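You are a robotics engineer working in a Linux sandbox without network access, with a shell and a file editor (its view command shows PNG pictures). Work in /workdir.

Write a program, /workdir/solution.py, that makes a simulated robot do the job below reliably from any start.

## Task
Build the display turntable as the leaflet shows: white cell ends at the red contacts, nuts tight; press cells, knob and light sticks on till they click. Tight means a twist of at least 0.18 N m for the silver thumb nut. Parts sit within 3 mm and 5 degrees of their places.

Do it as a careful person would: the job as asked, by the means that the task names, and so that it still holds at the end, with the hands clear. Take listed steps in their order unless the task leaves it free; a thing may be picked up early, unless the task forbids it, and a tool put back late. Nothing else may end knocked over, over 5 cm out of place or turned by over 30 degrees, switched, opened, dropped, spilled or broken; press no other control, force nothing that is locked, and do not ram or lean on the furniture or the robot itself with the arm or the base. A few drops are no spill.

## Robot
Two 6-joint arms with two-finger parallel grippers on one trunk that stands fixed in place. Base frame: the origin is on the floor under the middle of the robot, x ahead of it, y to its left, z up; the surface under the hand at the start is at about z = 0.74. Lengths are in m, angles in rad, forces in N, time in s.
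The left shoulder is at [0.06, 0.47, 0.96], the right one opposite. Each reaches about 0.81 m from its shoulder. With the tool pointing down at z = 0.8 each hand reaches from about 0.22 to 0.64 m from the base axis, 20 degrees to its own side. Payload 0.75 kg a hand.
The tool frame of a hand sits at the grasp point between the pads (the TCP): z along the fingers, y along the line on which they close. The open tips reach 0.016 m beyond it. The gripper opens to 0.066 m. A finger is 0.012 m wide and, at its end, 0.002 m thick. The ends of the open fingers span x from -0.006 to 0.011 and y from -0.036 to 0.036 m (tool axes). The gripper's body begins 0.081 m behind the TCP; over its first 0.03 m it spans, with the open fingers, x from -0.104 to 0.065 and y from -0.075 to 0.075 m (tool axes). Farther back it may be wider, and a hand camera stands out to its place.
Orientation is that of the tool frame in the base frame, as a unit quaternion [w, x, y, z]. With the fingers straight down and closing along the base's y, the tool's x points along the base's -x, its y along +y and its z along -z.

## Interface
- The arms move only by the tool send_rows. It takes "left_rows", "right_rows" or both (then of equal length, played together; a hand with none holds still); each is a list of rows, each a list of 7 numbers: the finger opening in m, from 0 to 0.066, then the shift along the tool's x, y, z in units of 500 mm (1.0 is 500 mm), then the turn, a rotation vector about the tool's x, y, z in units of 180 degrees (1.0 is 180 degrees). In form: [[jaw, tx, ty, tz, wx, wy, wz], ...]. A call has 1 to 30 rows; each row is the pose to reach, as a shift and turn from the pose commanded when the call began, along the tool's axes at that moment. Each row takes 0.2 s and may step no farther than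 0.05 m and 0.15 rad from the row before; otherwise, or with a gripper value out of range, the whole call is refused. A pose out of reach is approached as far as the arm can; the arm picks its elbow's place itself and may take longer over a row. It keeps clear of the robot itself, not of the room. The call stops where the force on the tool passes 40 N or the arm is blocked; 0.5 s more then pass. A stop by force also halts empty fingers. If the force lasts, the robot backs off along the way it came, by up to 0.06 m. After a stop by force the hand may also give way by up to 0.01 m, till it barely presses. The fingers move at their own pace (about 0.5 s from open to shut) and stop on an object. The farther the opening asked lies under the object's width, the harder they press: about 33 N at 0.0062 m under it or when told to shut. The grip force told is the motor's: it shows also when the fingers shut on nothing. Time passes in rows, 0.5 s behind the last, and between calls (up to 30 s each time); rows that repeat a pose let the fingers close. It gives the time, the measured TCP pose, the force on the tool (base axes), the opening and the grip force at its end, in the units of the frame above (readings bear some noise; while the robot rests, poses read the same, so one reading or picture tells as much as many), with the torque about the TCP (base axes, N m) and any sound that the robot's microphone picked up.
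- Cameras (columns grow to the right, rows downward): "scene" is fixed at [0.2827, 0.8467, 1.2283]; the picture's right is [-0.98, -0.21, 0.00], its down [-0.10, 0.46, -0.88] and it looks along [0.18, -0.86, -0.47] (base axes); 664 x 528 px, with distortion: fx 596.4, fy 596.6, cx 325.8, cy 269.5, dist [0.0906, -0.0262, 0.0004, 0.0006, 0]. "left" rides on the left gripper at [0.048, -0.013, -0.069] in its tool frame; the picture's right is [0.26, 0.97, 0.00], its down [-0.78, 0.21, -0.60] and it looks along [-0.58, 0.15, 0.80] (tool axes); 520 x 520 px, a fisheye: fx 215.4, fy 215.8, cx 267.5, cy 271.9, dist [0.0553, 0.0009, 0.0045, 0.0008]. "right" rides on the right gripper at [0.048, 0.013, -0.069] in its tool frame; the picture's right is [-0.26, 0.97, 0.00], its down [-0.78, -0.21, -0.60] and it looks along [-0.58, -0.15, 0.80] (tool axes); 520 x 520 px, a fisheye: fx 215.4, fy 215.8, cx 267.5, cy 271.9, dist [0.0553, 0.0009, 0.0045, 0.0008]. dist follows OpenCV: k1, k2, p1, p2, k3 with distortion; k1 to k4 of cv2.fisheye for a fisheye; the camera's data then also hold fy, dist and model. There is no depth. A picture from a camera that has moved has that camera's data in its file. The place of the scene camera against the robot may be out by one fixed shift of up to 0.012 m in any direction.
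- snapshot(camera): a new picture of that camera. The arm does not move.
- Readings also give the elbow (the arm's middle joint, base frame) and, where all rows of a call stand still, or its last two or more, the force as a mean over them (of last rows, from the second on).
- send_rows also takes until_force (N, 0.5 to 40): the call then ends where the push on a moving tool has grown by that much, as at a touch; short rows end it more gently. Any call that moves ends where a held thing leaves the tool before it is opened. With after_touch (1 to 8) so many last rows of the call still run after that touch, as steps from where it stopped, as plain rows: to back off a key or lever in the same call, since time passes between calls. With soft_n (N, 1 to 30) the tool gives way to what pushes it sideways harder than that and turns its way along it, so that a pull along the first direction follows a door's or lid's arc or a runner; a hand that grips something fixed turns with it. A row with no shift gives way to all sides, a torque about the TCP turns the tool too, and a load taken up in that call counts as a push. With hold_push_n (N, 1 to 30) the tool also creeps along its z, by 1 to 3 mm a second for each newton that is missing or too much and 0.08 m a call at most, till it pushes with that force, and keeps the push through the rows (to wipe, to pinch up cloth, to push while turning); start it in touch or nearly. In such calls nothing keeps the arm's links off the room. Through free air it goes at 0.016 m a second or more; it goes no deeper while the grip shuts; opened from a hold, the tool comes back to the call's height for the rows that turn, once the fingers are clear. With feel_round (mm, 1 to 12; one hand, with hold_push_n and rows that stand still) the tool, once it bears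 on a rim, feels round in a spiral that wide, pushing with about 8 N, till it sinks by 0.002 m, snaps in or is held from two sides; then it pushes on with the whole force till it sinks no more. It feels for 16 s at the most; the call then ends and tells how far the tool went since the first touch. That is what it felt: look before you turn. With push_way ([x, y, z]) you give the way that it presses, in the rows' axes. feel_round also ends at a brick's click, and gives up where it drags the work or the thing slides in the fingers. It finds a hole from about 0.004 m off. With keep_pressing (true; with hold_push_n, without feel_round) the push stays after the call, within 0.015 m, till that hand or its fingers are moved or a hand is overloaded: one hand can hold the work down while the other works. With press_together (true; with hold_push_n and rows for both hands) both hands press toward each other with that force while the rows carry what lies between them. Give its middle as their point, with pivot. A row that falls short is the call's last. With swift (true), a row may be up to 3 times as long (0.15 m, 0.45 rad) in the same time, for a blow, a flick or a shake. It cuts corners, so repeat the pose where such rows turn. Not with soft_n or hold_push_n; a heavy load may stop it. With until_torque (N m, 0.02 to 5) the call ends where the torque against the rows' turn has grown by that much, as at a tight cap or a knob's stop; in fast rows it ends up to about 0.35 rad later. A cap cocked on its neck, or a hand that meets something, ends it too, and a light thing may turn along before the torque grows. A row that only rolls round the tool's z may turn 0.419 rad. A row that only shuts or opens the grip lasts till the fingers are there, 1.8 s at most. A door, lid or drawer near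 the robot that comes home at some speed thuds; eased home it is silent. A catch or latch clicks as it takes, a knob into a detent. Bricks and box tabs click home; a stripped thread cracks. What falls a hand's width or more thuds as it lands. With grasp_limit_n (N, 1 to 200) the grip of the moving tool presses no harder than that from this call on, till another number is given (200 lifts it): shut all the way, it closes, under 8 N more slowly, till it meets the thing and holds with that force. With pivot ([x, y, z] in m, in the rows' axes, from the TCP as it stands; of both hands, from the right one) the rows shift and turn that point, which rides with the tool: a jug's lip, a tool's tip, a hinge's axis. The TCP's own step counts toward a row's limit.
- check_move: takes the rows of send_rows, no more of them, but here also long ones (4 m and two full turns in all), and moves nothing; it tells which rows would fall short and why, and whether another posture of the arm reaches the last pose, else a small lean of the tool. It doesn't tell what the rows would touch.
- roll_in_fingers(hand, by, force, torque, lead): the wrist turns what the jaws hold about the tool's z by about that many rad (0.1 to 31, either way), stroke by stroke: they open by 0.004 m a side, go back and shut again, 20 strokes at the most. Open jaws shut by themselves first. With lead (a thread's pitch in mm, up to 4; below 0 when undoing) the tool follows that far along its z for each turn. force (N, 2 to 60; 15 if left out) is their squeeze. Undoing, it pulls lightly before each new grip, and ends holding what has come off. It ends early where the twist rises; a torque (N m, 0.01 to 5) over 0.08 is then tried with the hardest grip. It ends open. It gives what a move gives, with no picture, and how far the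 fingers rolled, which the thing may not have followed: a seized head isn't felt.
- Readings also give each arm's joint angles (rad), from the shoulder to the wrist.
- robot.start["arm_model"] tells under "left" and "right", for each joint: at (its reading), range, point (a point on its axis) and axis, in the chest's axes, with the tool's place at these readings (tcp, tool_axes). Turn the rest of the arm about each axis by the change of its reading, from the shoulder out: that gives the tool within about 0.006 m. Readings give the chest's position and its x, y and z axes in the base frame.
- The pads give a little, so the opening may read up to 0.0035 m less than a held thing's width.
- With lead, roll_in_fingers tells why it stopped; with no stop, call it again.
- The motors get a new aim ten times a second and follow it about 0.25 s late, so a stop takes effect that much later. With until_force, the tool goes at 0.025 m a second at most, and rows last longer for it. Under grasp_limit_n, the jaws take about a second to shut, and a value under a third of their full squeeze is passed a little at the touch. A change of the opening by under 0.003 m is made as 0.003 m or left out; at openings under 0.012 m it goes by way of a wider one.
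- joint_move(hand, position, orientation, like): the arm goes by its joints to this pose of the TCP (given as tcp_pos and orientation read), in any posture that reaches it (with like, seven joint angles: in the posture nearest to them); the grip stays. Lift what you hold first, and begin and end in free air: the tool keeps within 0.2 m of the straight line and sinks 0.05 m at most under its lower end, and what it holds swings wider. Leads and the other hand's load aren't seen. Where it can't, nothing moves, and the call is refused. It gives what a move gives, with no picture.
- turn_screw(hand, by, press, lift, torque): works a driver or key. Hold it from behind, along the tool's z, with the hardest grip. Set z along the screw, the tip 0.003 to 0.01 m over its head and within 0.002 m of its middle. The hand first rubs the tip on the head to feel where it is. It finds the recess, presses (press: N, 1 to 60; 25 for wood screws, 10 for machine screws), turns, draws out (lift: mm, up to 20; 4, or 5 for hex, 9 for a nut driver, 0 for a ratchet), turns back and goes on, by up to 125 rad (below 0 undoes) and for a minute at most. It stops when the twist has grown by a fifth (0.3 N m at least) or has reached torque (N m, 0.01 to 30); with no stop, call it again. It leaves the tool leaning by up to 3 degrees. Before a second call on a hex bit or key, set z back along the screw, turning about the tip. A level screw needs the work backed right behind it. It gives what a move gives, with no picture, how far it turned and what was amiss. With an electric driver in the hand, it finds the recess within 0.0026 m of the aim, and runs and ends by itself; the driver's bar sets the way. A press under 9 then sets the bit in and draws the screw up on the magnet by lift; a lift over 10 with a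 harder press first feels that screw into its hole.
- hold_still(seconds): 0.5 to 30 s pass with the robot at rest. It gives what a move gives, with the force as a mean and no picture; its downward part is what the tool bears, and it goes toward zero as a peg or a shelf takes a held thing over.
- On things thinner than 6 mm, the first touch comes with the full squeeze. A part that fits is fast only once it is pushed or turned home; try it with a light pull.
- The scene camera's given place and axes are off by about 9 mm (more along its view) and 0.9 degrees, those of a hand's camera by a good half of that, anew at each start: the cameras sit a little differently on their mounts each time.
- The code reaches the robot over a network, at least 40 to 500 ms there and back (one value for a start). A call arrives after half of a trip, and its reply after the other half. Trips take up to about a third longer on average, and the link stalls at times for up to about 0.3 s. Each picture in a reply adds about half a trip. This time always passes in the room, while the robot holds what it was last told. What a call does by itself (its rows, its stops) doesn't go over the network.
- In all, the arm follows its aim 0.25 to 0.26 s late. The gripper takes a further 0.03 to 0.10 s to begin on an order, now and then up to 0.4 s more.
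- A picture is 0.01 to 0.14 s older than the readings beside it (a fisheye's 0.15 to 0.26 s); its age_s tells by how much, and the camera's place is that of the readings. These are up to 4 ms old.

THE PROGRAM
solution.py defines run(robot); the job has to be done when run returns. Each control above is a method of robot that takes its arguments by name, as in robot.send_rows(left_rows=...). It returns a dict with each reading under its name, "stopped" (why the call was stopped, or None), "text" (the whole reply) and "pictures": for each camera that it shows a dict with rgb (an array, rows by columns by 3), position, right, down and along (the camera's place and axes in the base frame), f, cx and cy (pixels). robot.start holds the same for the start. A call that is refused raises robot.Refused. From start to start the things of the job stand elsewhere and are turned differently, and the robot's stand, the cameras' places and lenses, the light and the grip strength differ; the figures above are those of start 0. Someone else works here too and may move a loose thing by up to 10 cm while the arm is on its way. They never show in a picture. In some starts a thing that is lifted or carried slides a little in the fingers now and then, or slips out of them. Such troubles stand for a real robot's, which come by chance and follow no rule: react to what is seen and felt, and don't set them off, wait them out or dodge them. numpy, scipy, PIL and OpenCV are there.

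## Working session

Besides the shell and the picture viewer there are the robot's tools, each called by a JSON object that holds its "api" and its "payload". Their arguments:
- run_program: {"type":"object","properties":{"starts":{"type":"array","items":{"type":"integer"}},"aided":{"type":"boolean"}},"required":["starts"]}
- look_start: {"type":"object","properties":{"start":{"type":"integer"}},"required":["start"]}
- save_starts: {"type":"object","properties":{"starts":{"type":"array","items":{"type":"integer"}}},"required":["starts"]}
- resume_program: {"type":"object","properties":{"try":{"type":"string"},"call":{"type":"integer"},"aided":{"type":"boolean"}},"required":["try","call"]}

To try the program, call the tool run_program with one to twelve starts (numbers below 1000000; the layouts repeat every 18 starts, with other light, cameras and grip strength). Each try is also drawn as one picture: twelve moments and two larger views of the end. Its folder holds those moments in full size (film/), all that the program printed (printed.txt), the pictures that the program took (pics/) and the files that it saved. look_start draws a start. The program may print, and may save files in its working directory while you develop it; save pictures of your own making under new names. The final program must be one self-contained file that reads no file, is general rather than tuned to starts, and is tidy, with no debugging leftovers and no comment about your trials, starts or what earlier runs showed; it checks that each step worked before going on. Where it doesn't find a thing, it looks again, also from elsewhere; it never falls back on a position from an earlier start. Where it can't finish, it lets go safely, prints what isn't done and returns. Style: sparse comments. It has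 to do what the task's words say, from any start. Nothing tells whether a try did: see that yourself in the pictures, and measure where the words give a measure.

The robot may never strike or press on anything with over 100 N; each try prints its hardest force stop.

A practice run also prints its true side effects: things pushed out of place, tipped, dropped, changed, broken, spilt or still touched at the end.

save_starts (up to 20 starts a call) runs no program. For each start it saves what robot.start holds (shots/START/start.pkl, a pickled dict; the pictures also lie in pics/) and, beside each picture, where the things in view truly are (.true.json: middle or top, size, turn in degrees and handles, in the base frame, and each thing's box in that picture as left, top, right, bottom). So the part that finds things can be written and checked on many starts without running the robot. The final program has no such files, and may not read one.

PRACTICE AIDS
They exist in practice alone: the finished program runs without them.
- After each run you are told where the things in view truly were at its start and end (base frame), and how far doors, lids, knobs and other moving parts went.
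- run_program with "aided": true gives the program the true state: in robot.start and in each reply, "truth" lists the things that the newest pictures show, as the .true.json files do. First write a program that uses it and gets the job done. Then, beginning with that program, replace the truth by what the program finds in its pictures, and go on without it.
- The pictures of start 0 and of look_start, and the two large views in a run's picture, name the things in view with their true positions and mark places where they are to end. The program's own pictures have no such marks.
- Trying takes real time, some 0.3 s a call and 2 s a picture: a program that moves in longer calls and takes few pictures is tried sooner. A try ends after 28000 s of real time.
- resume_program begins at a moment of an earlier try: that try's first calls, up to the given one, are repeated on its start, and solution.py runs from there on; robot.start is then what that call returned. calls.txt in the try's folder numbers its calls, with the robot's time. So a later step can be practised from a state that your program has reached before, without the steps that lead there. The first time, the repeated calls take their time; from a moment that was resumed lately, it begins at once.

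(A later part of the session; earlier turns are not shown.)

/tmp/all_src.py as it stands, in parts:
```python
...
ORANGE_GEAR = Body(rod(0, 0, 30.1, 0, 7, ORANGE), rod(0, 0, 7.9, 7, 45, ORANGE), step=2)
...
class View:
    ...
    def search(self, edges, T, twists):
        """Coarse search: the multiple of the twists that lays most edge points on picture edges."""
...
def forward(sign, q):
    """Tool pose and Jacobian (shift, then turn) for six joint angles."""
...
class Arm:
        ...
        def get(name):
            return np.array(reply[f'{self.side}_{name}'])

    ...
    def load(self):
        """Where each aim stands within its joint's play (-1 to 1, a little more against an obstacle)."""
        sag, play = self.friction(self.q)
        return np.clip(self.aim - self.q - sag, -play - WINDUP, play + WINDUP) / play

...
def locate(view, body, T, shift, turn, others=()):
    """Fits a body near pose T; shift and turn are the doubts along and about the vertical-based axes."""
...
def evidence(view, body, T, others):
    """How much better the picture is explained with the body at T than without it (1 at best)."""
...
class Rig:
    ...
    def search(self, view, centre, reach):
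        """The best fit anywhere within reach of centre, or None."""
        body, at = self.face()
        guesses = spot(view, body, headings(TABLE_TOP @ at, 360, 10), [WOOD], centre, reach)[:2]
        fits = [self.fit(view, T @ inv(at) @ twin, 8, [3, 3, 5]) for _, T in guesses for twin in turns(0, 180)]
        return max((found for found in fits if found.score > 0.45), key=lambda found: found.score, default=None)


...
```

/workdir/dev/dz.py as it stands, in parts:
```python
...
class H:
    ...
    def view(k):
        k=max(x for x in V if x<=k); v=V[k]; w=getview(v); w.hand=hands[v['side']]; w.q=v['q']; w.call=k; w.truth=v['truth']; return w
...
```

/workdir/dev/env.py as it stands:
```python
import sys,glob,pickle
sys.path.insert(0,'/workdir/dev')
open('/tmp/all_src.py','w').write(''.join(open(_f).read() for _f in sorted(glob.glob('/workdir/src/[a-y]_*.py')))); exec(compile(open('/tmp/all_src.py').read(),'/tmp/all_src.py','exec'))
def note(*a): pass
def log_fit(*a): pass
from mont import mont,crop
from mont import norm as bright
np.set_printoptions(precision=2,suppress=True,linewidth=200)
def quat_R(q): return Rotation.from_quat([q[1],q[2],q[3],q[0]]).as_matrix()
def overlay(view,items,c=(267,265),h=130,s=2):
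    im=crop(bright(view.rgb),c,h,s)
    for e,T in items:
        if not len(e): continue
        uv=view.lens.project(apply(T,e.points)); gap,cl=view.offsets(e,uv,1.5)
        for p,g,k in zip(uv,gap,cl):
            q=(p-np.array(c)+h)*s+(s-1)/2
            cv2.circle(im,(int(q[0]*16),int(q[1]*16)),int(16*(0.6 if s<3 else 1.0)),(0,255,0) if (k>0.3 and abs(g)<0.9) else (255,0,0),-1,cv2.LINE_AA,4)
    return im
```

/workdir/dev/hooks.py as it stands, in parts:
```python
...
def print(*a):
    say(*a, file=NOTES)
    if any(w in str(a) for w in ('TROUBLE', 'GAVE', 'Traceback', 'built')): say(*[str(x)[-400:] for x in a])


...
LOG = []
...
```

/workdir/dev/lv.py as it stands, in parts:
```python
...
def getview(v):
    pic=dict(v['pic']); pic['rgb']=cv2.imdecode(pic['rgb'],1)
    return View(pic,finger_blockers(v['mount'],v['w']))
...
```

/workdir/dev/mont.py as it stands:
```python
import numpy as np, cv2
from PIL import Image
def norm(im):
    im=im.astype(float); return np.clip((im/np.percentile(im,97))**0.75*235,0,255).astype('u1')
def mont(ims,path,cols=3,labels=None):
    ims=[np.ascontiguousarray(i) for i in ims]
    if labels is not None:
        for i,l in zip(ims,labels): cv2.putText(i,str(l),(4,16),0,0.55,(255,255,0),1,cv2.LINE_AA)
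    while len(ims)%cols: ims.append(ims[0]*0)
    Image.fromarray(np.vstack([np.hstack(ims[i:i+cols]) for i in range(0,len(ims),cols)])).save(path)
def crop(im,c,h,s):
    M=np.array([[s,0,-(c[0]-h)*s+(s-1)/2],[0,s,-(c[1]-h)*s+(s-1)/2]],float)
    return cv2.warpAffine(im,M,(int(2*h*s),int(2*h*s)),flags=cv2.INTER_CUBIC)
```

```bash
cd /workdir; grep -n -E "stance|handle|after haul|TROUBLE|lane|calibrated|== .*done|blocked|reach|no hold|pick" runs/042_start6/notes.txt | cut -c1-200 | awk '!/send_rows/ || ++n<9' | head -75
```

```text
1:42@88 calibrated 12 0.685 [0.487 0.0816] -160
16:58@126 lane (-0.0668 0.233) 0.262 0.311 0.324
18:58@126 stance [0.365 0.0651] -160 0.0115 3.94
19:65@141 handle left [-0.8 0.3 -0.7] 5.5 4.32
20:79@157 after haul [-2.8 -2.6 0.7] 4.54
21:83@166 pick motor 0.814 121 [-1.7 0.0 -1.7] lean 0.0327 right
30:== 103 t=190 done 0
31:103@190 stance [0.365 0.0595] 93.7 0.0124 13.5
32:110@202 handle left [0.4 0.3 -0.8] 13.6 23.7
33:115@207 handle right [-0.3 -0.5 -1.5] 13.6 23.9
34:   #119 send_rows: right hand out of reach, approached as far as the arm can: row 3 (row 3: the arm would meet the robot's body; short by 0.006 m and 0.052 rad)
35:   #120 send_rows: right hand out of reach, approached as far as the arm can: row 1 (row 1: the arm would meet the robot's body; short by 0.006 m and 0.035 rad)
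36:126@221 after haul [1.3 -0.3 0.0] 1.16
37:132@232 handle left [-0.3 0.6 -0.4] 13.6 23.8
38:138@241 handle right [9.9 3.2 16.7] 5.3 23.8
40:142@248 TROUBLE stopped in row 5 (right hand): the held thing left the tool; the commanded pose is now the measured one
41:163@275 stance [0.365 0.0572] 92 0.000377 6.61
42:169@285 handle left [-0.5 0.6 -0.4] 13.6 24
43:174@291 handle right [-0.4 -0.4 -1.7] 13.8 23.9
44:188@307 after haul [2.3 1.0 0.0] 0.385
45:192@317 pick cell 0.873 96 [-0.6 0.3 -2.5] lean 2 right
57:== 214 t=347 done 1
58:214@347 stance [0.365 0.0576] 92.3 0.00115 0.00296
59:218@357 pick cell 0.783 96 [-0.8 1.5 -2.3] lean 2 right
72:== 242 t=389 done 2
73:242@389 stance [0.365 0.0634] -96.7 1.07 7.16
74:249@404 handle left [-0.3 0.1 -0.9] 13.3 24.1
75:253@408 handle right [0.6 -0.1 1.0] 13.6 23.9
76:   #263 send_rows: left hand out of reach, approached as far as the arm can: row 1 (row 1: the arm would meet the robot's body; short by 0.006 m and 0.035 rad)
77:   #264 send_rows: left hand out of reach, approached as far as the arm can: row 1 (row 1: the arm would meet the robot's body; short by 0.011 m and 0.017 rad)
78:270@430 after haul [18.9 16.3 0.2] -24.3
79:277@448 handle left [32.8 23.5 3.9] 0 24
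80:283@459 handle right [2.0 2.5 33.5] 0 24
81:294@474 after haul [27.4 18.3 -0.1] -28.1
82:301@489 handle left [34.4 20.7 4.8] 0 24.1
83:307@500 handle right [1.2 2.2 33.9] 0 24
84:318@516 after haul [30.0 19.0 -0.1] -28.9
85:325@530 handle left [33.9 20.7 3.7] 0 24
86:331@542 handle right [1.0 1.8 34.1] 0 24.1
87:342@557 after haul [29.7 19.0 -0.0] -29
88:349@572 handle left [34.6 21.2 5.2] 0 24
89:355@583 handle right [2.2 1.5 34.5] 0 24
90:366@599 after haul [29.5 19.3 0.2] -28.9
91:373@613 handle left [33.1 21.0 4.6] 0 24
92:379@625 handle right [3.1 1.7 35.8] 0 24
93:390@641 after haul [29.6 19.4 0.2] -28.7
94:397@655 handle left [33.8 20.1 4.8] 0 24
95:403@666 handle right [0.9 0.7 32.6] 0 24
96:414@682 after haul [29.9 18.9 0.1] -29.1
97:421@696 handle left [33.8 21.0 2.7] 0 23.9
98:427@708 handle right [1.5 3.5 34.2] 0 24.1
99:438@724 after haul [30.0 18.7 -0.0] -29.3
100:442@733 pick orange gear 0.622 111 [-3.4 -1.3 1.2] lean 24 right
103:457@762 pick orange gear 0.672 112 [-0.5 0.5 -0.4] lean 20 right
106:472@790 pick orange gear 0.655 113 [-0.9 -0.0 -0.7] lean 20 right
109:487@818 pick orange gear 0.673 112 [-0.5 0.1 -0.4] lean 20 right
112:502@846 pick orange gear 0.667 113 [-0.2 0.5 -0.6] lean 20 right
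115:517@874 pick orange gear 0.663 110 [-0.1 0.5 -0.8] lean 20 right
117:526@894 TROUBLE the orange gear cannot be picked up
118:534@905 stance [0.365 0.0632] -96.5 1.08 16.1
119:541@918 handle left [21.2 15.4 4.1] 0 0.293
120:551@929 after haul [30.4 11.0 -0.2] 0.124
121:558@941 handle left [21.1 16.3 1.8] 0 0.292
122:568@952 after haul [30.3 11.3 -0.1] 0.102
123:575@966 handle left [21.6 16.8 0.1] 0 0.292
124:585@977 after haul [30.2 11.2 -0.2] 0.0761
125:592@990 handle left [20.4 15.8 2.4] 0 0.313
126:602@1001 after haul [30.5 11.1 -0.2] 0.0576
127:609@1014 handle left [20.8 16.0 -0.5] 0 0.299
128:619@1025 after haul [30.2 11.1 -0.3] 0.0168
129:626@1038 handle left [21.1 16.4 -0.9] 0 0.287
130:636@1049 after haul [30.1 11.0 0.0] 0.128
131:643@1062 handle left [20.6 16.7 -1.0] 0 0.284
132:653@1073 after haul [30.1 11.0 -0.0] 0.105
133:660@1086 handle left [20.7 16.8 -1.0] 0 0.26
```

```bash
cd /workdir/dev && cat > a_tmp.py <<'E'
import pickle,sys,numpy as np,glob,re
from env import *
np.set_printoptions(precision=2,suppress=True,linewidth=200)
def show(run,calls):
    M=pickle.load(open(f'/workdir/runs/{run}/moves.pkl','rb'))
    for m in M:
        if m['call'] in calls:
            s=1 if m['side']=='left' else -1
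            A=forward(s,m['aims'][-1])[0]; w=A[:3,3]-0.2*A[:3,2]
            print(m['call'],m['side'][0],len(m['aims']),'aim',m['aims'][-1],'p',(A[:3,3]*1e3).round(),'wrist',(w*1e3).round(),'toolx',A[:3,0],'lag',((m['aims'][-1]-m['q'])*1e3).round())
show('042_start6',[118,119,120,121,262,263,264])
for f in sorted(glob.glob('/workdir/runs/04*/notes.txt')):
    for l in open(f):
        if "robot's body" in l and 'start6' not in f: print(f,l[:200].strip()); show(f.split('/')[3],[int(re.search(r'#(\d+)',l)[1])])
E
python a_tmp.py; grep -h "out of reach" ../runs/042_start6/notes.txt | sed -e 's/.*send_rows: //' -e 's/[0-9.]\+/N/g' | cut -c1-200 | sort | uniq -c | sort -rn | head -5
```

```text
118 l 3 aim [ 0.8   0.62  1.62 -0.47  0.62  1.2 ] p [462. 133. 801.] wrist [380. 142. 983.] toolx [-0.91 -0.07 -0.41] lag [-13. -17. -21. -12.  -7.   7.]
118 r 4 aim [ 1.24  0.58  1.74 -0.42  0.45  0.8 ] p [258.   2. 791.] wrist [199. -59. 972.] toolx [-0.64 -0.64 -0.42] lag [ 45.   1. -24.  11.   7.   9.]
119 l 3 aim [ 0.78  0.65  1.57 -0.39  0.58  0.97] p [475. 120. 801.] wrist [394. 142. 982.] toolx [-0.91  0.08 -0.42] lag [-11. -12. -28. -12. -11.   3.]
119 r 3 aim [ 1.3   0.63  1.65 -0.49  0.56  1.06] p [246.  18. 791.] wrist [179. -34. 973.] toolx [-0.74 -0.53 -0.42] lag [ 62.  11. -44. -17.  34.  95.]
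120 l 1 aim [ 0.78  0.65  1.56 -0.39  0.57  0.97] p [476. 117. 800.] wrist [394. 140. 981.] toolx [-0.9   0.08 -0.42] lag [ -9. -10. -28. -11. -12.   0.]
120 r 1 aim [ 1.32  0.64  1.63 -0.51  0.58  1.06] p [242.  23. 792.] wrist [173. -28. 973.] toolx [-0.72 -0.55 -0.43] lag [ 78.  20. -64. -36.  57.  96.]
121 l 1 aim [ 0.79  0.64  1.58 -0.38  0.58  0.97] p [467. 118. 800.] wrist [388. 139. 982.] toolx [-0.91  0.08 -0.4 ] lag [ -0. -23.  -9.   2.  -1.  -1.]
121 r 2 aim [ 1.24  0.6   1.68 -0.48  0.53  0.97] p [271.   6. 799.] wrist [203. -48. 979.] toolx [-0.72 -0.55 -0.43] lag [ 20.  -9. -36. -61.  57. 112.]
262 l 3 aim [ 1.15  0.37  2.17 -0.78  0.39  1.5 ] p [271. 132. 787.] wrist [197. 164. 970.] toolx [-0.86  0.31 -0.4 ] lag [ 48.  -0. -12.  12.   3.  -1.]
262 r 3 aim [ 0.73  0.88  1.09  0.38  0.85 -1.02] p [481. -22. 808.] wrist [ 467. -108.  988.] toolx [-0.02 -0.9  -0.43] lag [-45. -16. -37.   4.  -4.  -4.]
263 l 3 aim [ 1.24  0.42  2.08 -0.72  0.52  1.66] p [254. 113. 786.] wrist [177. 133. 970.] toolx [-0.9   0.16 -0.39] lag [114.  37. -83.  56. 106. 144.]
263 r 3 aim [ 0.72  1.01  0.83  0.39  1.04 -1.15] p [492.  -5. 809.] wrist [493. -91. 989.] toolx [ 0.14 -0.89 -0.43] lag [ -46.   76. -224.    5.  128.  -88.]
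264 l 2 aim [ 1.29  0.46  2.03 -0.72  0.55  1.67] p [240.  95. 782.] wrist [163. 116. 965.] toolx [-0.9   0.19 -0.4 ] lag [ 165.   72. -130.   54.  130.  153.]
264 r 4 aim [ 0.72  1.1   0.8   0.39  1.07 -1.16] p [479. -15. 758.] wrist [495. -90. 943.] toolx [ 0.13 -0.92 -0.38] lag [ -44.  157. -224.    4.  140.  -89.]
     12 left hand out of reach, approached as far as the arm can: row N (row N: joint N at its end (N is at the shoulder); short by N m and N rad)
      2 right hand out of reach, approached as far as the arm can: row N (row N: the arm would meet the robot's body; short by N m and N rad)
      2 left hand out of reach, approached as far as the arm can: row N (row N: the arm would meet the robot's body; short by N m and N rad)
```

```bash
cd /workdir; awk '/done 16/{f=1} f' runs/042_start4/notes.txt | cut -c1-170 | head -64
```

```text
== 769 t=1361 done 16
773@1372 pick light stick 0.896 110 [0.8 1.3 -0.0] lean 8.05 left
777@1378   gripped [0.1 1.3 -1.9] 14.4
781@1386   in hand 1 49 [0.1 -0.0 0.0] [-0.1 -0.8 0.0]
781@1386   base 0.806 147 [0.4 -0.5 1.5]
783@1389   peck [-1.4 0.5 12.0] [-0.7 0.6 6.0] 3.9
784@1390     rub [-0.6 0.5 5.2]
785@1392     rub [-0.1 0.4 5.0]
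786@1392     rub [0.4 0.4 5.0]
787@1394     rub [1.3 0.2 4.8]
== 787 t=1394 entered
791@1398     sink [2.0 -1.6 2.8] 11.5
795@1403     sink [1.9 -1.4 2.7] 13.1
796@1405   push [1.8 -1.3 2.4] [0.1 -1.0 12.4]
   #797 send_rows: heard: snap
797@1406   push [1.8 -1.1 -0.2] [5.3 -6.3 15.6]
803@1413   check 0.794 107 [0.8 -0.8 -0.9] [-0.0 3.8 -0.0]
== 803 t=1413 done 17
806@1419 pick light stick 0.846 113 [1.9 -0.2 -0.6] lean 28 left
811@1427   gripped [1.4 -2.1 0.3] 14.6
815@1435   in hand 0.844 85 [0.4 0.5 0.1] [-0.9 -1.2 0.5]
815@1435   base 0.64 141 [0.4 0.2 -0.2]
817@1438   peck [-1.5 -0.3 11.2] [0.3 0.1 7.3] 5.1
818@1440     rub [0.0 0.3 6.9]
819@1441     rub [0.2 0.2 6.3]
820@1442     rub [0.6 0.2 6.1]
821@1443     rub [0.6 0.2 6.0]
822@1444     rub [1.4 0.2 5.5]
== 822 t=1444 entered
826@1449     sink [1.8 -2.4 3.8] 9.9
830@1454     sink [1.9 -2.3 3.2] 11.3
831@1455   push [1.9 -2.1 2.7] [1.2 -2.6 10.9]
832@1456   push [2.0 -2.0 2.7] [1.8 -4.7 14.8]
840@1467   bear 12 [-0.5 2.5 -4.5] [1.8 -1.4 13.9]
841@1469   bear 18 [-1.5 5.8 -7.2] [0.0 1.2 19.8]
842@1470   bear 24 [-11.6 26.1 -37.2] [-1.4 4.4 9.4]
843@1472   bear 30 [-19.9 41.3 -62.1] [1.8 -6.0 8.0]
   #846 send_rows: heard: thud
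848@1478   check 0.168 115 [-0.4 0.7 -2.2] [-0.7 -0.1 -0.0]
851@1483   check 0.165 94 [0.2 -0.9 0.5] [-0.0 0.4 -0.0]
854@1489   check 0.211 90 [0.4 -0.7 0.3] [0.6 0.4 -0.0]
854@1489 TROUBLE the light stick is not home yet
870@1514 found stick 0.73@669,313 0.34@321,101
873@1522 pick light stick 0 33 [-0.0 0.0 -0.0] lean 16 left
891@1556 found stick 0.98@481,-16 0.39@320,101
891@1556 no hold light stick [480.6 -15.6 740.0]
909@1593 found stick 1.17@453,14 0.74@480,-15
912@1599 pick light stick 0.684 19 [0.6 0.6 0.2] lean 12 left
914@1603   gripped [-0.0 -0.2 -0.4] 14.4
   #915 send_rows: heard: pop
918@1609   in hand 0.828 60 [3.1 -0.0 -2.2] [-0.1 -1.1 -0.0]
918@1609   base 0.602 104 [0.6 0.3 0.0]
920@1612   peck [-1.3 0.6 11.6] [0.5 0.2 6.2] 1.9
921@1614     rub [0.6 0.3 5.3]
922@1615     rub [0.5 0.0 4.2]
== 922 t=1615 entered
926@1620     sink [0.9 -1.2 2.9] 8.1
930@1625     sink [0.6 -1.0 1.9] 10.8
931@1626   push [0.7 -1.0 1.9] [0.9 -0.9 11.6]
932@1627   push [0.7 -0.8 0.0] [2.6 -5.3 9.3]
   #933 send_rows: heard: snap
938@1634   check 0.82 102 [0.3 -0.3 -1.0] [0.6 0.4 0.0]
== 938 t=1634 done 18
941@1641 pick backdrop 0.886 87 [-1.1 1.3 0.0] lean 18 left
```

```bash
cd /workdir && awk '/done 18/{f=1} f' runs/042_start4/notes.txt | cut -c1-130 | head -36; cd dev; python - <<'E'
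import pickle
for r in ('042_start3','042_start4'):
    e=pickle.load(open(f'/workdir/runs/{r}/end.pkl','rb'))
    for t in e['left']:
        if any(k in t['name'] for k in('stick','backdrop','knob','platter','base')): print(r,t['name'],t['centre'],t['tilt'],t['yaw'])
E
```

```text
== 938 t=1634 done 18
941@1641 pick backdrop 0.886 87 [-1.1 1.3 0.0] lean 18 left
946@1649   gripped [0.5 0.6 4.3] 2.9
951@1660   in hand 0.66 63 [3.9 -1.2 -0.7] [0.8 1.2 1.2]
951@1660   base 0.59 201 [0.9 -0.9 -1.1]
954@1665   peck [-3.1 -0.2 10.0] [-0.6 -1.2 5.0] 9.9
== 954 t=1665 entered
958@1670     sink [-0.3 -0.7 5.0] 12.8
959@1676   wiggle [1.4 1.1 4.0]
963@1681     sink [2.7 -0.1 3.5] 11.1
965@1692   wiggle [5.6 1.8 0.9]
971@1699   check 0.788 115 [0.1 0.8 0.1] [-0.1 2.9 -0.1]
971@1699 TROUBLE the backdrop is not home yet
984@1720   gripped [-0.1 0.5 1.4] 2.9
987@1725     sink [0.1 -0.3 1.3] 13.8
993@1731   check 0.824 125 [-0.2 -0.1 -0.1] [-0.4 2.9 -0.0]
993@1731 TROUBLE the backdrop is not home yet
1005@1752   gripped [-0.1 -1.0 2.1] 3
1008@1756     sink [0.4 -0.2 1.9] 12.7
1014@1763   check 0.855 113 [1.0 1.3 1.8] [0.3 3.8 0.2]
1014@1763 TROUBLE the backdrop is not home yet
1024@1781   gripped [-0.2 0.4 -3.7] 2.9
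1030@1788   check 0.85 114 [1.1 1.3 1.6] [0.4 4.0 0.0]
1030@1788 TROUBLE the backdrop is not home yet
1041@1807   gripped [-0.3 0.0 -1.8] 2.9
1047@1814   check 0.903 108 [0.8 1.0 1.8] [0.3 4.1 0.0]
1047@1814 TROUBLE the backdrop is not home yet
1057@1832   gripped [0.5 -0.3 0.2] 2.9
1063@1839   check 0.892 110 [0.8 0.3 1.3] [0.1 4.2 0.1]
1063@1839 TROUBLE the backdrop is not home yet
1073@1857   gripped [0.8 0.3 -2.9] 2.9
1079@1864   check 0.874 109 [0.8 0.7 1.7] [0.3 4.0 0.1]
1079@1864 TROUBLE the backdrop is not home yet
1090@1883   gripped [-0.3 0.0 -2.5] 2.9
1096@1890   check 0.897 108 [0.7 1.1 1.5] [0.3 4.2 0.1]
1096@1890 TROUBLE the backdrop is not home yet
042_start3 turntable base [0.322, 0.084, 0.77] 0 -115.0
042_start3 round platter [0.322, 0.084, 0.817] 0 -67.0
042_start3 green backdrop [0.389, 0.053, 0.841] 0 -115.0
042_start4 turntable base [0.36, 0.028, 0.77] 0 176.0
042_start4 round platter [0.36, 0.028, 0.817] 0 -103.0
042_start4 green backdrop [0.353, -0.045, 0.846] 6 -3.0
```

```bash
cd /workdir && grep -E "stance|after haul|lane" runs/042_start3/notes.txt runs/042_start4/notes.txt | cut -d/ -f2- | cut -c1-120; cd dev; python - <<'E'
import pickle,glob,re,numpy as np
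for r in ('042_start3','042_start4'):
    fs=sorted(glob.glob(f'/workdir/runs/{r}/state_*.pkl'),key=lambda f:int(re.findall(r'\d+',f)[-1]))
    out=[];last=None
    for f in fs:
        d=pickle.load(open(f,'rb'))[4]; rig=d['rig'][4]; T=rig['T']; n=len(rig['built'])
        if n!=last: out.append(f"{n}:({T[0,3]*1e3:.0f},{T[1,3]*1e3:.0f},{np.degrees(np.arctan2(T[1,0],T[0,0])):.0f})")
        last=n
    print(r,' '.join(out))
E
python sm.py 042_start3 | cut -c1-1500
```

```text
042_start3/notes.txt:64@136 lane (-0.0669 0.237) 0.212 0.257 0.256
042_start3/notes.txt:64@136 stance [0.365 0.0683] -79.1 0.000913 2.89
042_start3/notes.txt:82@163 after haul [7.5 8.1 0.1] 0.92
042_start3/notes.txt:106@194 after haul [0.6 3.2 0.1] -0.968
042_start3/notes.txt:127@227 stance [0.365 0.0356] 0.861 0.0955 15.5
042_start3/notes.txt:153@264 after haul [5.4 -2.1 0.5] -1.14
042_start3/notes.txt:181@305 stance [0.365 0.0341] 0.00197 0 0
042_start3/notes.txt:206@340 stance [0.365 0.0623] -95.9 1.08 6.86
042_start3/notes.txt:235@379 after haul [3.4 0.1 -0.0] 0.726
042_start4/notes.txt:61@144 lane (-0.178 0.131) 0.264 0.314 0.323
042_start4/notes.txt:61@144 stance [0.365 -0.0747] -179 0 2.03
042_start4/notes.txt:84@181 after haul [-8.3 -5.5 -0.5] 2.14
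042_start4/notes.txt:106@216 stance [0.365 -0.071] -177 0 0
042_start4/notes.txt:131@256 stance [0.365 -0.071] -177 0 0
042_start4/notes.txt:156@296 stance [0.365 0.0198] 174 2.44 26.2
042_start4/notes.txt:181@334 after haul [-2.3 -1.4 -0.3] -0.495
042_start3 0:(396,79,-40) 1:(365,72,-80) 2:(370,34,0) 3:(370,34,0) 4:(368,63,-95) 5:(368,62,-95) 6:(369,63,-95) 7:(369,63,-95) 8:(367,64,-96) 9:(367,65,-96) 10:(367,66,-96) 11:(320,85,-116) 12:(320,85,-116) 13:(320,85,-116) 14:(320,85,-116) 15:(320,85,-116) 16:(319,84,-116) 17:(319,85,-116) 18:(320,86,-116) 19:(321,85,-116) 20:(320,85,-116)
042_start4 0:(510,17,-179) 1:(356,-80,-177) 2:(356,-80,-177) 3:(356,-80,-177) 4:(363,19,174) 5:(363,18,174) 6:(363,18,174) 7:(362,18,175) 8:(361,23,176) 9:(361,24,176) 10:(361,25,176) 11:(361,26,175) 12:(360,26,175) 13:(361,26,175) 14:(361,25,175) 15:(360,26,175) 16:(360,26,175) 17:(360,26,175) 18:(360,27,175) 19:(360,27,175)
##### 042_start3
explored@64: |0@127: h h h |1@181: h h |2@206: |3@268: h h pick0.353 found orange 1.14@543,-116 pick0.509 inhand0.386/1.9/0.6 inhand0.389/1.9/1.0 |4@287: |5@307: |6@331: inhand0.793/0.2/6.8 |7@408: 1p3r pull0.417 tight 0.08 b0.11 [12 17 16 17 26 45] |8@482: 1p3r pull1.29 tight 0.11 b0.1 [10 21 13 28 37 47] |9@571: 1p3r pull0.208 tight -0.06 b0.09 [10 16 17 27 35 46] |10@716: 2p6r pick0.932 pull2.11 608@974 TROUBLE THE BASE HAS MOVED pull0.292 tight -0.09 b0.09 [10 9 11 22 33 45] |11@736: |12@756: |13@775: |14@796: |15@819: |16@841: |17@870: check 0.772 104 [-0.3 0.2 0.6] [0.1 4.1 -0.0] |18@902: |19@923: | 0p0r built 20 backdrop [0, 0]
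```

```bash
cd /workdir && awk '/done 9/{f=1} f' runs/042_start3/notes.txt | grep -n -B7 -A3 "pull 2.11" | cut -c1-150; grep -h "pull" runs/04[012]*/notes.txt | awk '{print $3}' | tr '\n' ' '; grep -n "pick orange" runs/042_start3/notes.txt; cat dev/lv.py | head -30
```

```text
7-593@954   gripped [-0.7 -0.2 -1.6] 23.2
8-597@960   in hand 0.592 33 [-1.0 0.3 0.2] [-0.0 1.0 -0.1]
9-597@960   base 0.843 218 [-0.9 0.2 -0.6]
10-600@964   peck [-1.1 0.5 13.5] [-2.3 0.3 8.4] 3.9
11-601@965     rub [-2.0 0.4 8.1]
12-602@966     rub [-0.9 0.1 8.2]
13-603@967     rub [-0.2 -1.3 5.6]
14:605@971   pull 2.11 [1.1 0.4 -9.8]
15-608@974   in hand 0.546 35 [0.5 -0.3 -0.3] [-0.0 -0.2 0.1]
16-608@974 TROUBLE the base has moved
17-634@1018 pick thumb nut 0.994 45 [1.7 3.5 -0.3] lean 0.767 left
0.417 1.29 0.208 2.11 0.292 -0.115 1.5 0.177 0.0915 1.2 69:239@388 pick orange gear 0.353 102 [-4.1 -2.3 1.0] lean 12 right
71:248@401 pick orange gear 0.509 121 [-2.6 -1.1 0.5] lean 12 right
"""lv.py run call [call...] : overlays of the fits logged for these snapshot calls -> dev/m1.png"""
from env import *
import sys
def load(run):
    return pickle.load(open(glob.glob(f'/workdir/runs/{run}*/log.pkl')[0],'rb'))
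def getview(v):
    pic=dict(v['pic']); pic['rgb']=cv2.imdecode(pic['rgb'],1)
    return View(pic,finger_blockers(v['mount'],v['w']))
def show(run,calls,h=170,s=1.6,cols=3,out='/workdir/dev/m1.png',c=(267,272),bare=False):
    LOG,V=load(run); ims=[];labs=[]
    for k in calls:
        k=max(x for x in V if x<=k); v=V[k]; view=getview(v); items=[]; lab=f'{k}'
        last={}
        for l in LOG:
            if l['call']==k: last[(l['name'],tuple((l['T'][:2,3]*40).round()))]=l
        for l in last.values():
            back=inv(v['cam'])
            oth=[(TABLE,back@TABLE_TOP)]+[(globals()[n],back@at) for n,at in l['others'] if n!='?']
            if l['name']!='?': items.append((view.edges(globals()[l['name']],l['seen'],oth),l['seen'])); lab+=f" {l['name'][:5]} {l['score']:.2f}"
        ims.append(overlay(view,[] if bare else items,c,h,s)); labs.append(lab)
    mont(ims,out,min(cols,len(ims)),labs)
if __name__=='__main__':
    a=[x for x in sys.argv[2:] if '=' not in x]; kw={x.split('=')[0]:eval(x.split('=')[1]) for x in sys.argv[2:] if '=' in x}
    show(sys.argv[1],[int(x) for x in a],**kw)
```

```bash
cd /workdir/dev && python lv.py 042_start3 239 248 h=70 s=4 c="(267,250)" && echo ok
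```

```text
ok
```

View /workdir/dev/m1.png

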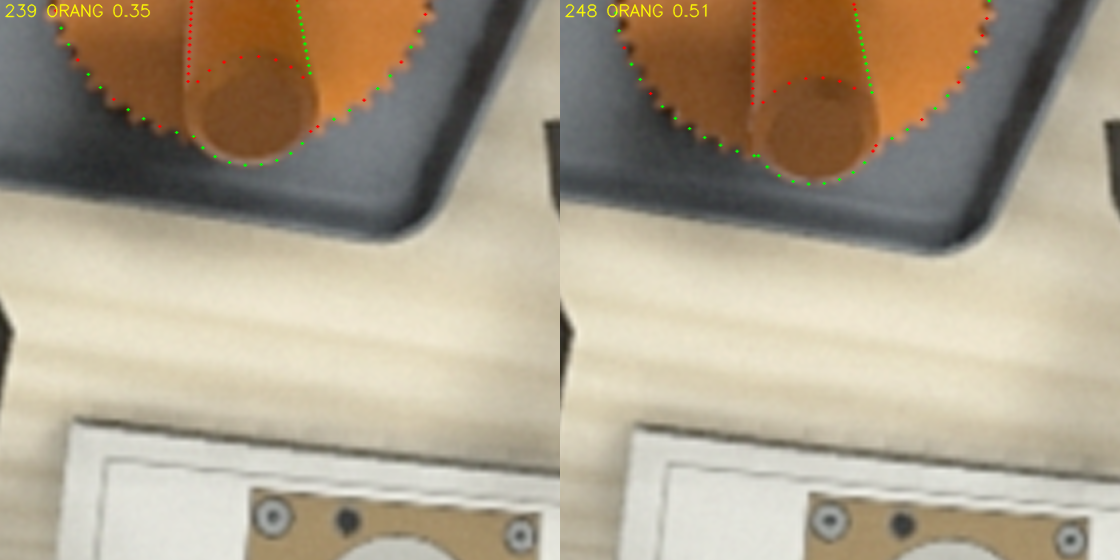

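```bash
cd /workdir/dev && cat > a_tmp.py <<'E'
from lv import *
class H:
    def __init__(s,c): s.c=c
    def camera(s,q): return s.c
for run in ['042_start3','042_start4','042_start6','029_start0']:
    try: LOG,V=load(run)
    except Exception as e: continue
    seen=0
    for l in LOG:
        if l['name']=='ORANGE_GEAR' and l.get('shift') in ([4,4,1],[1.5,1.5,2]) and seen<4:
            seen+=1
            v=V[l['call']]; view=getview(v); view.hand=H(v['cam']); view.q=0
            oth=[(globals()[n],at) for n,at in l['others'] if n!='?']; s=''
            for sh in (0.55,1):
                ORANGE_GEAR.shade=sh
                f=locate(view,ORANGE_GEAR,l['prior'],l['shift'],l['turn'],oth)
                s+=f" | {f.score:.2f} {f.count} {(f.T-l['prior'])[:3,3]*1e3} ev {evidence(view,ORANGE_GEAR,f.T,oth):.2f}"
            print(run,l['call'],s)
E
python a_tmp.py
```

```text
042_start3 239  | 0.35 102 [-4.14 -2.34  0.99] ev 0.79 | 0.52 52 [-3.72 -2.28  0.53] ev 0.77
042_start3 248  | 0.51 121 [-2.57 -1.07  0.49] ev 0.82 | 0.62 60 [-1.64 -0.89 -0.47] ev 0.81
042_start3 268  | 0.51 124 [-0.81 -0.56  0.38] ev 0.84 | 0.68 71 [-0.94 -0.73  0.52] ev 0.83
042_start4 185  | 0.35 103 [-3.28 -0.98  1.85] ev 0.81 | 0.59 51 [-2.61 -0.98  1.44] ev 0.80
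042_start4 194  | 0.55 119 [-1.34 -1.08  0.39] ev 0.83 | 0.94 52 [-1.29 -1.11  0.29] ev 0.83
042_start4 215  | 0.52 121 [-0.88 -0.48  0.13] ev 0.87 | 0.64 72 [-0.55 -0.32 -0.09] ev 0.87
042_start6 442  | 0.62 111 [-3.37 -1.25  1.19] ev 0.90 | 0.78 51 [-2.73 -0.99  0.63] ev 0.87
042_start6 457  | 0.67 112 [-0.46  0.49 -0.36] ev 0.92 | 1.00 50 [-0.55  0.43 -0.35] ev 0.90
042_start6 472  | 0.66 113 [-0.87 -0.   -0.67] ev 0.92 | 1.00 51 [-1.07 -0.1  -0.53] ev 0.90
042_start6 487  | 0.67 112 [-0.51  0.13 -0.38] ev 0.92 | 0.96 50 [-0.79  0.05 -0.16] ev 0.90
029_start0 220  | 0.58 121 [-1.81  1.97 -0.56] ev 0.78 | 0.86 71 [-1.9   1.99 -0.51] ev 0.79
```

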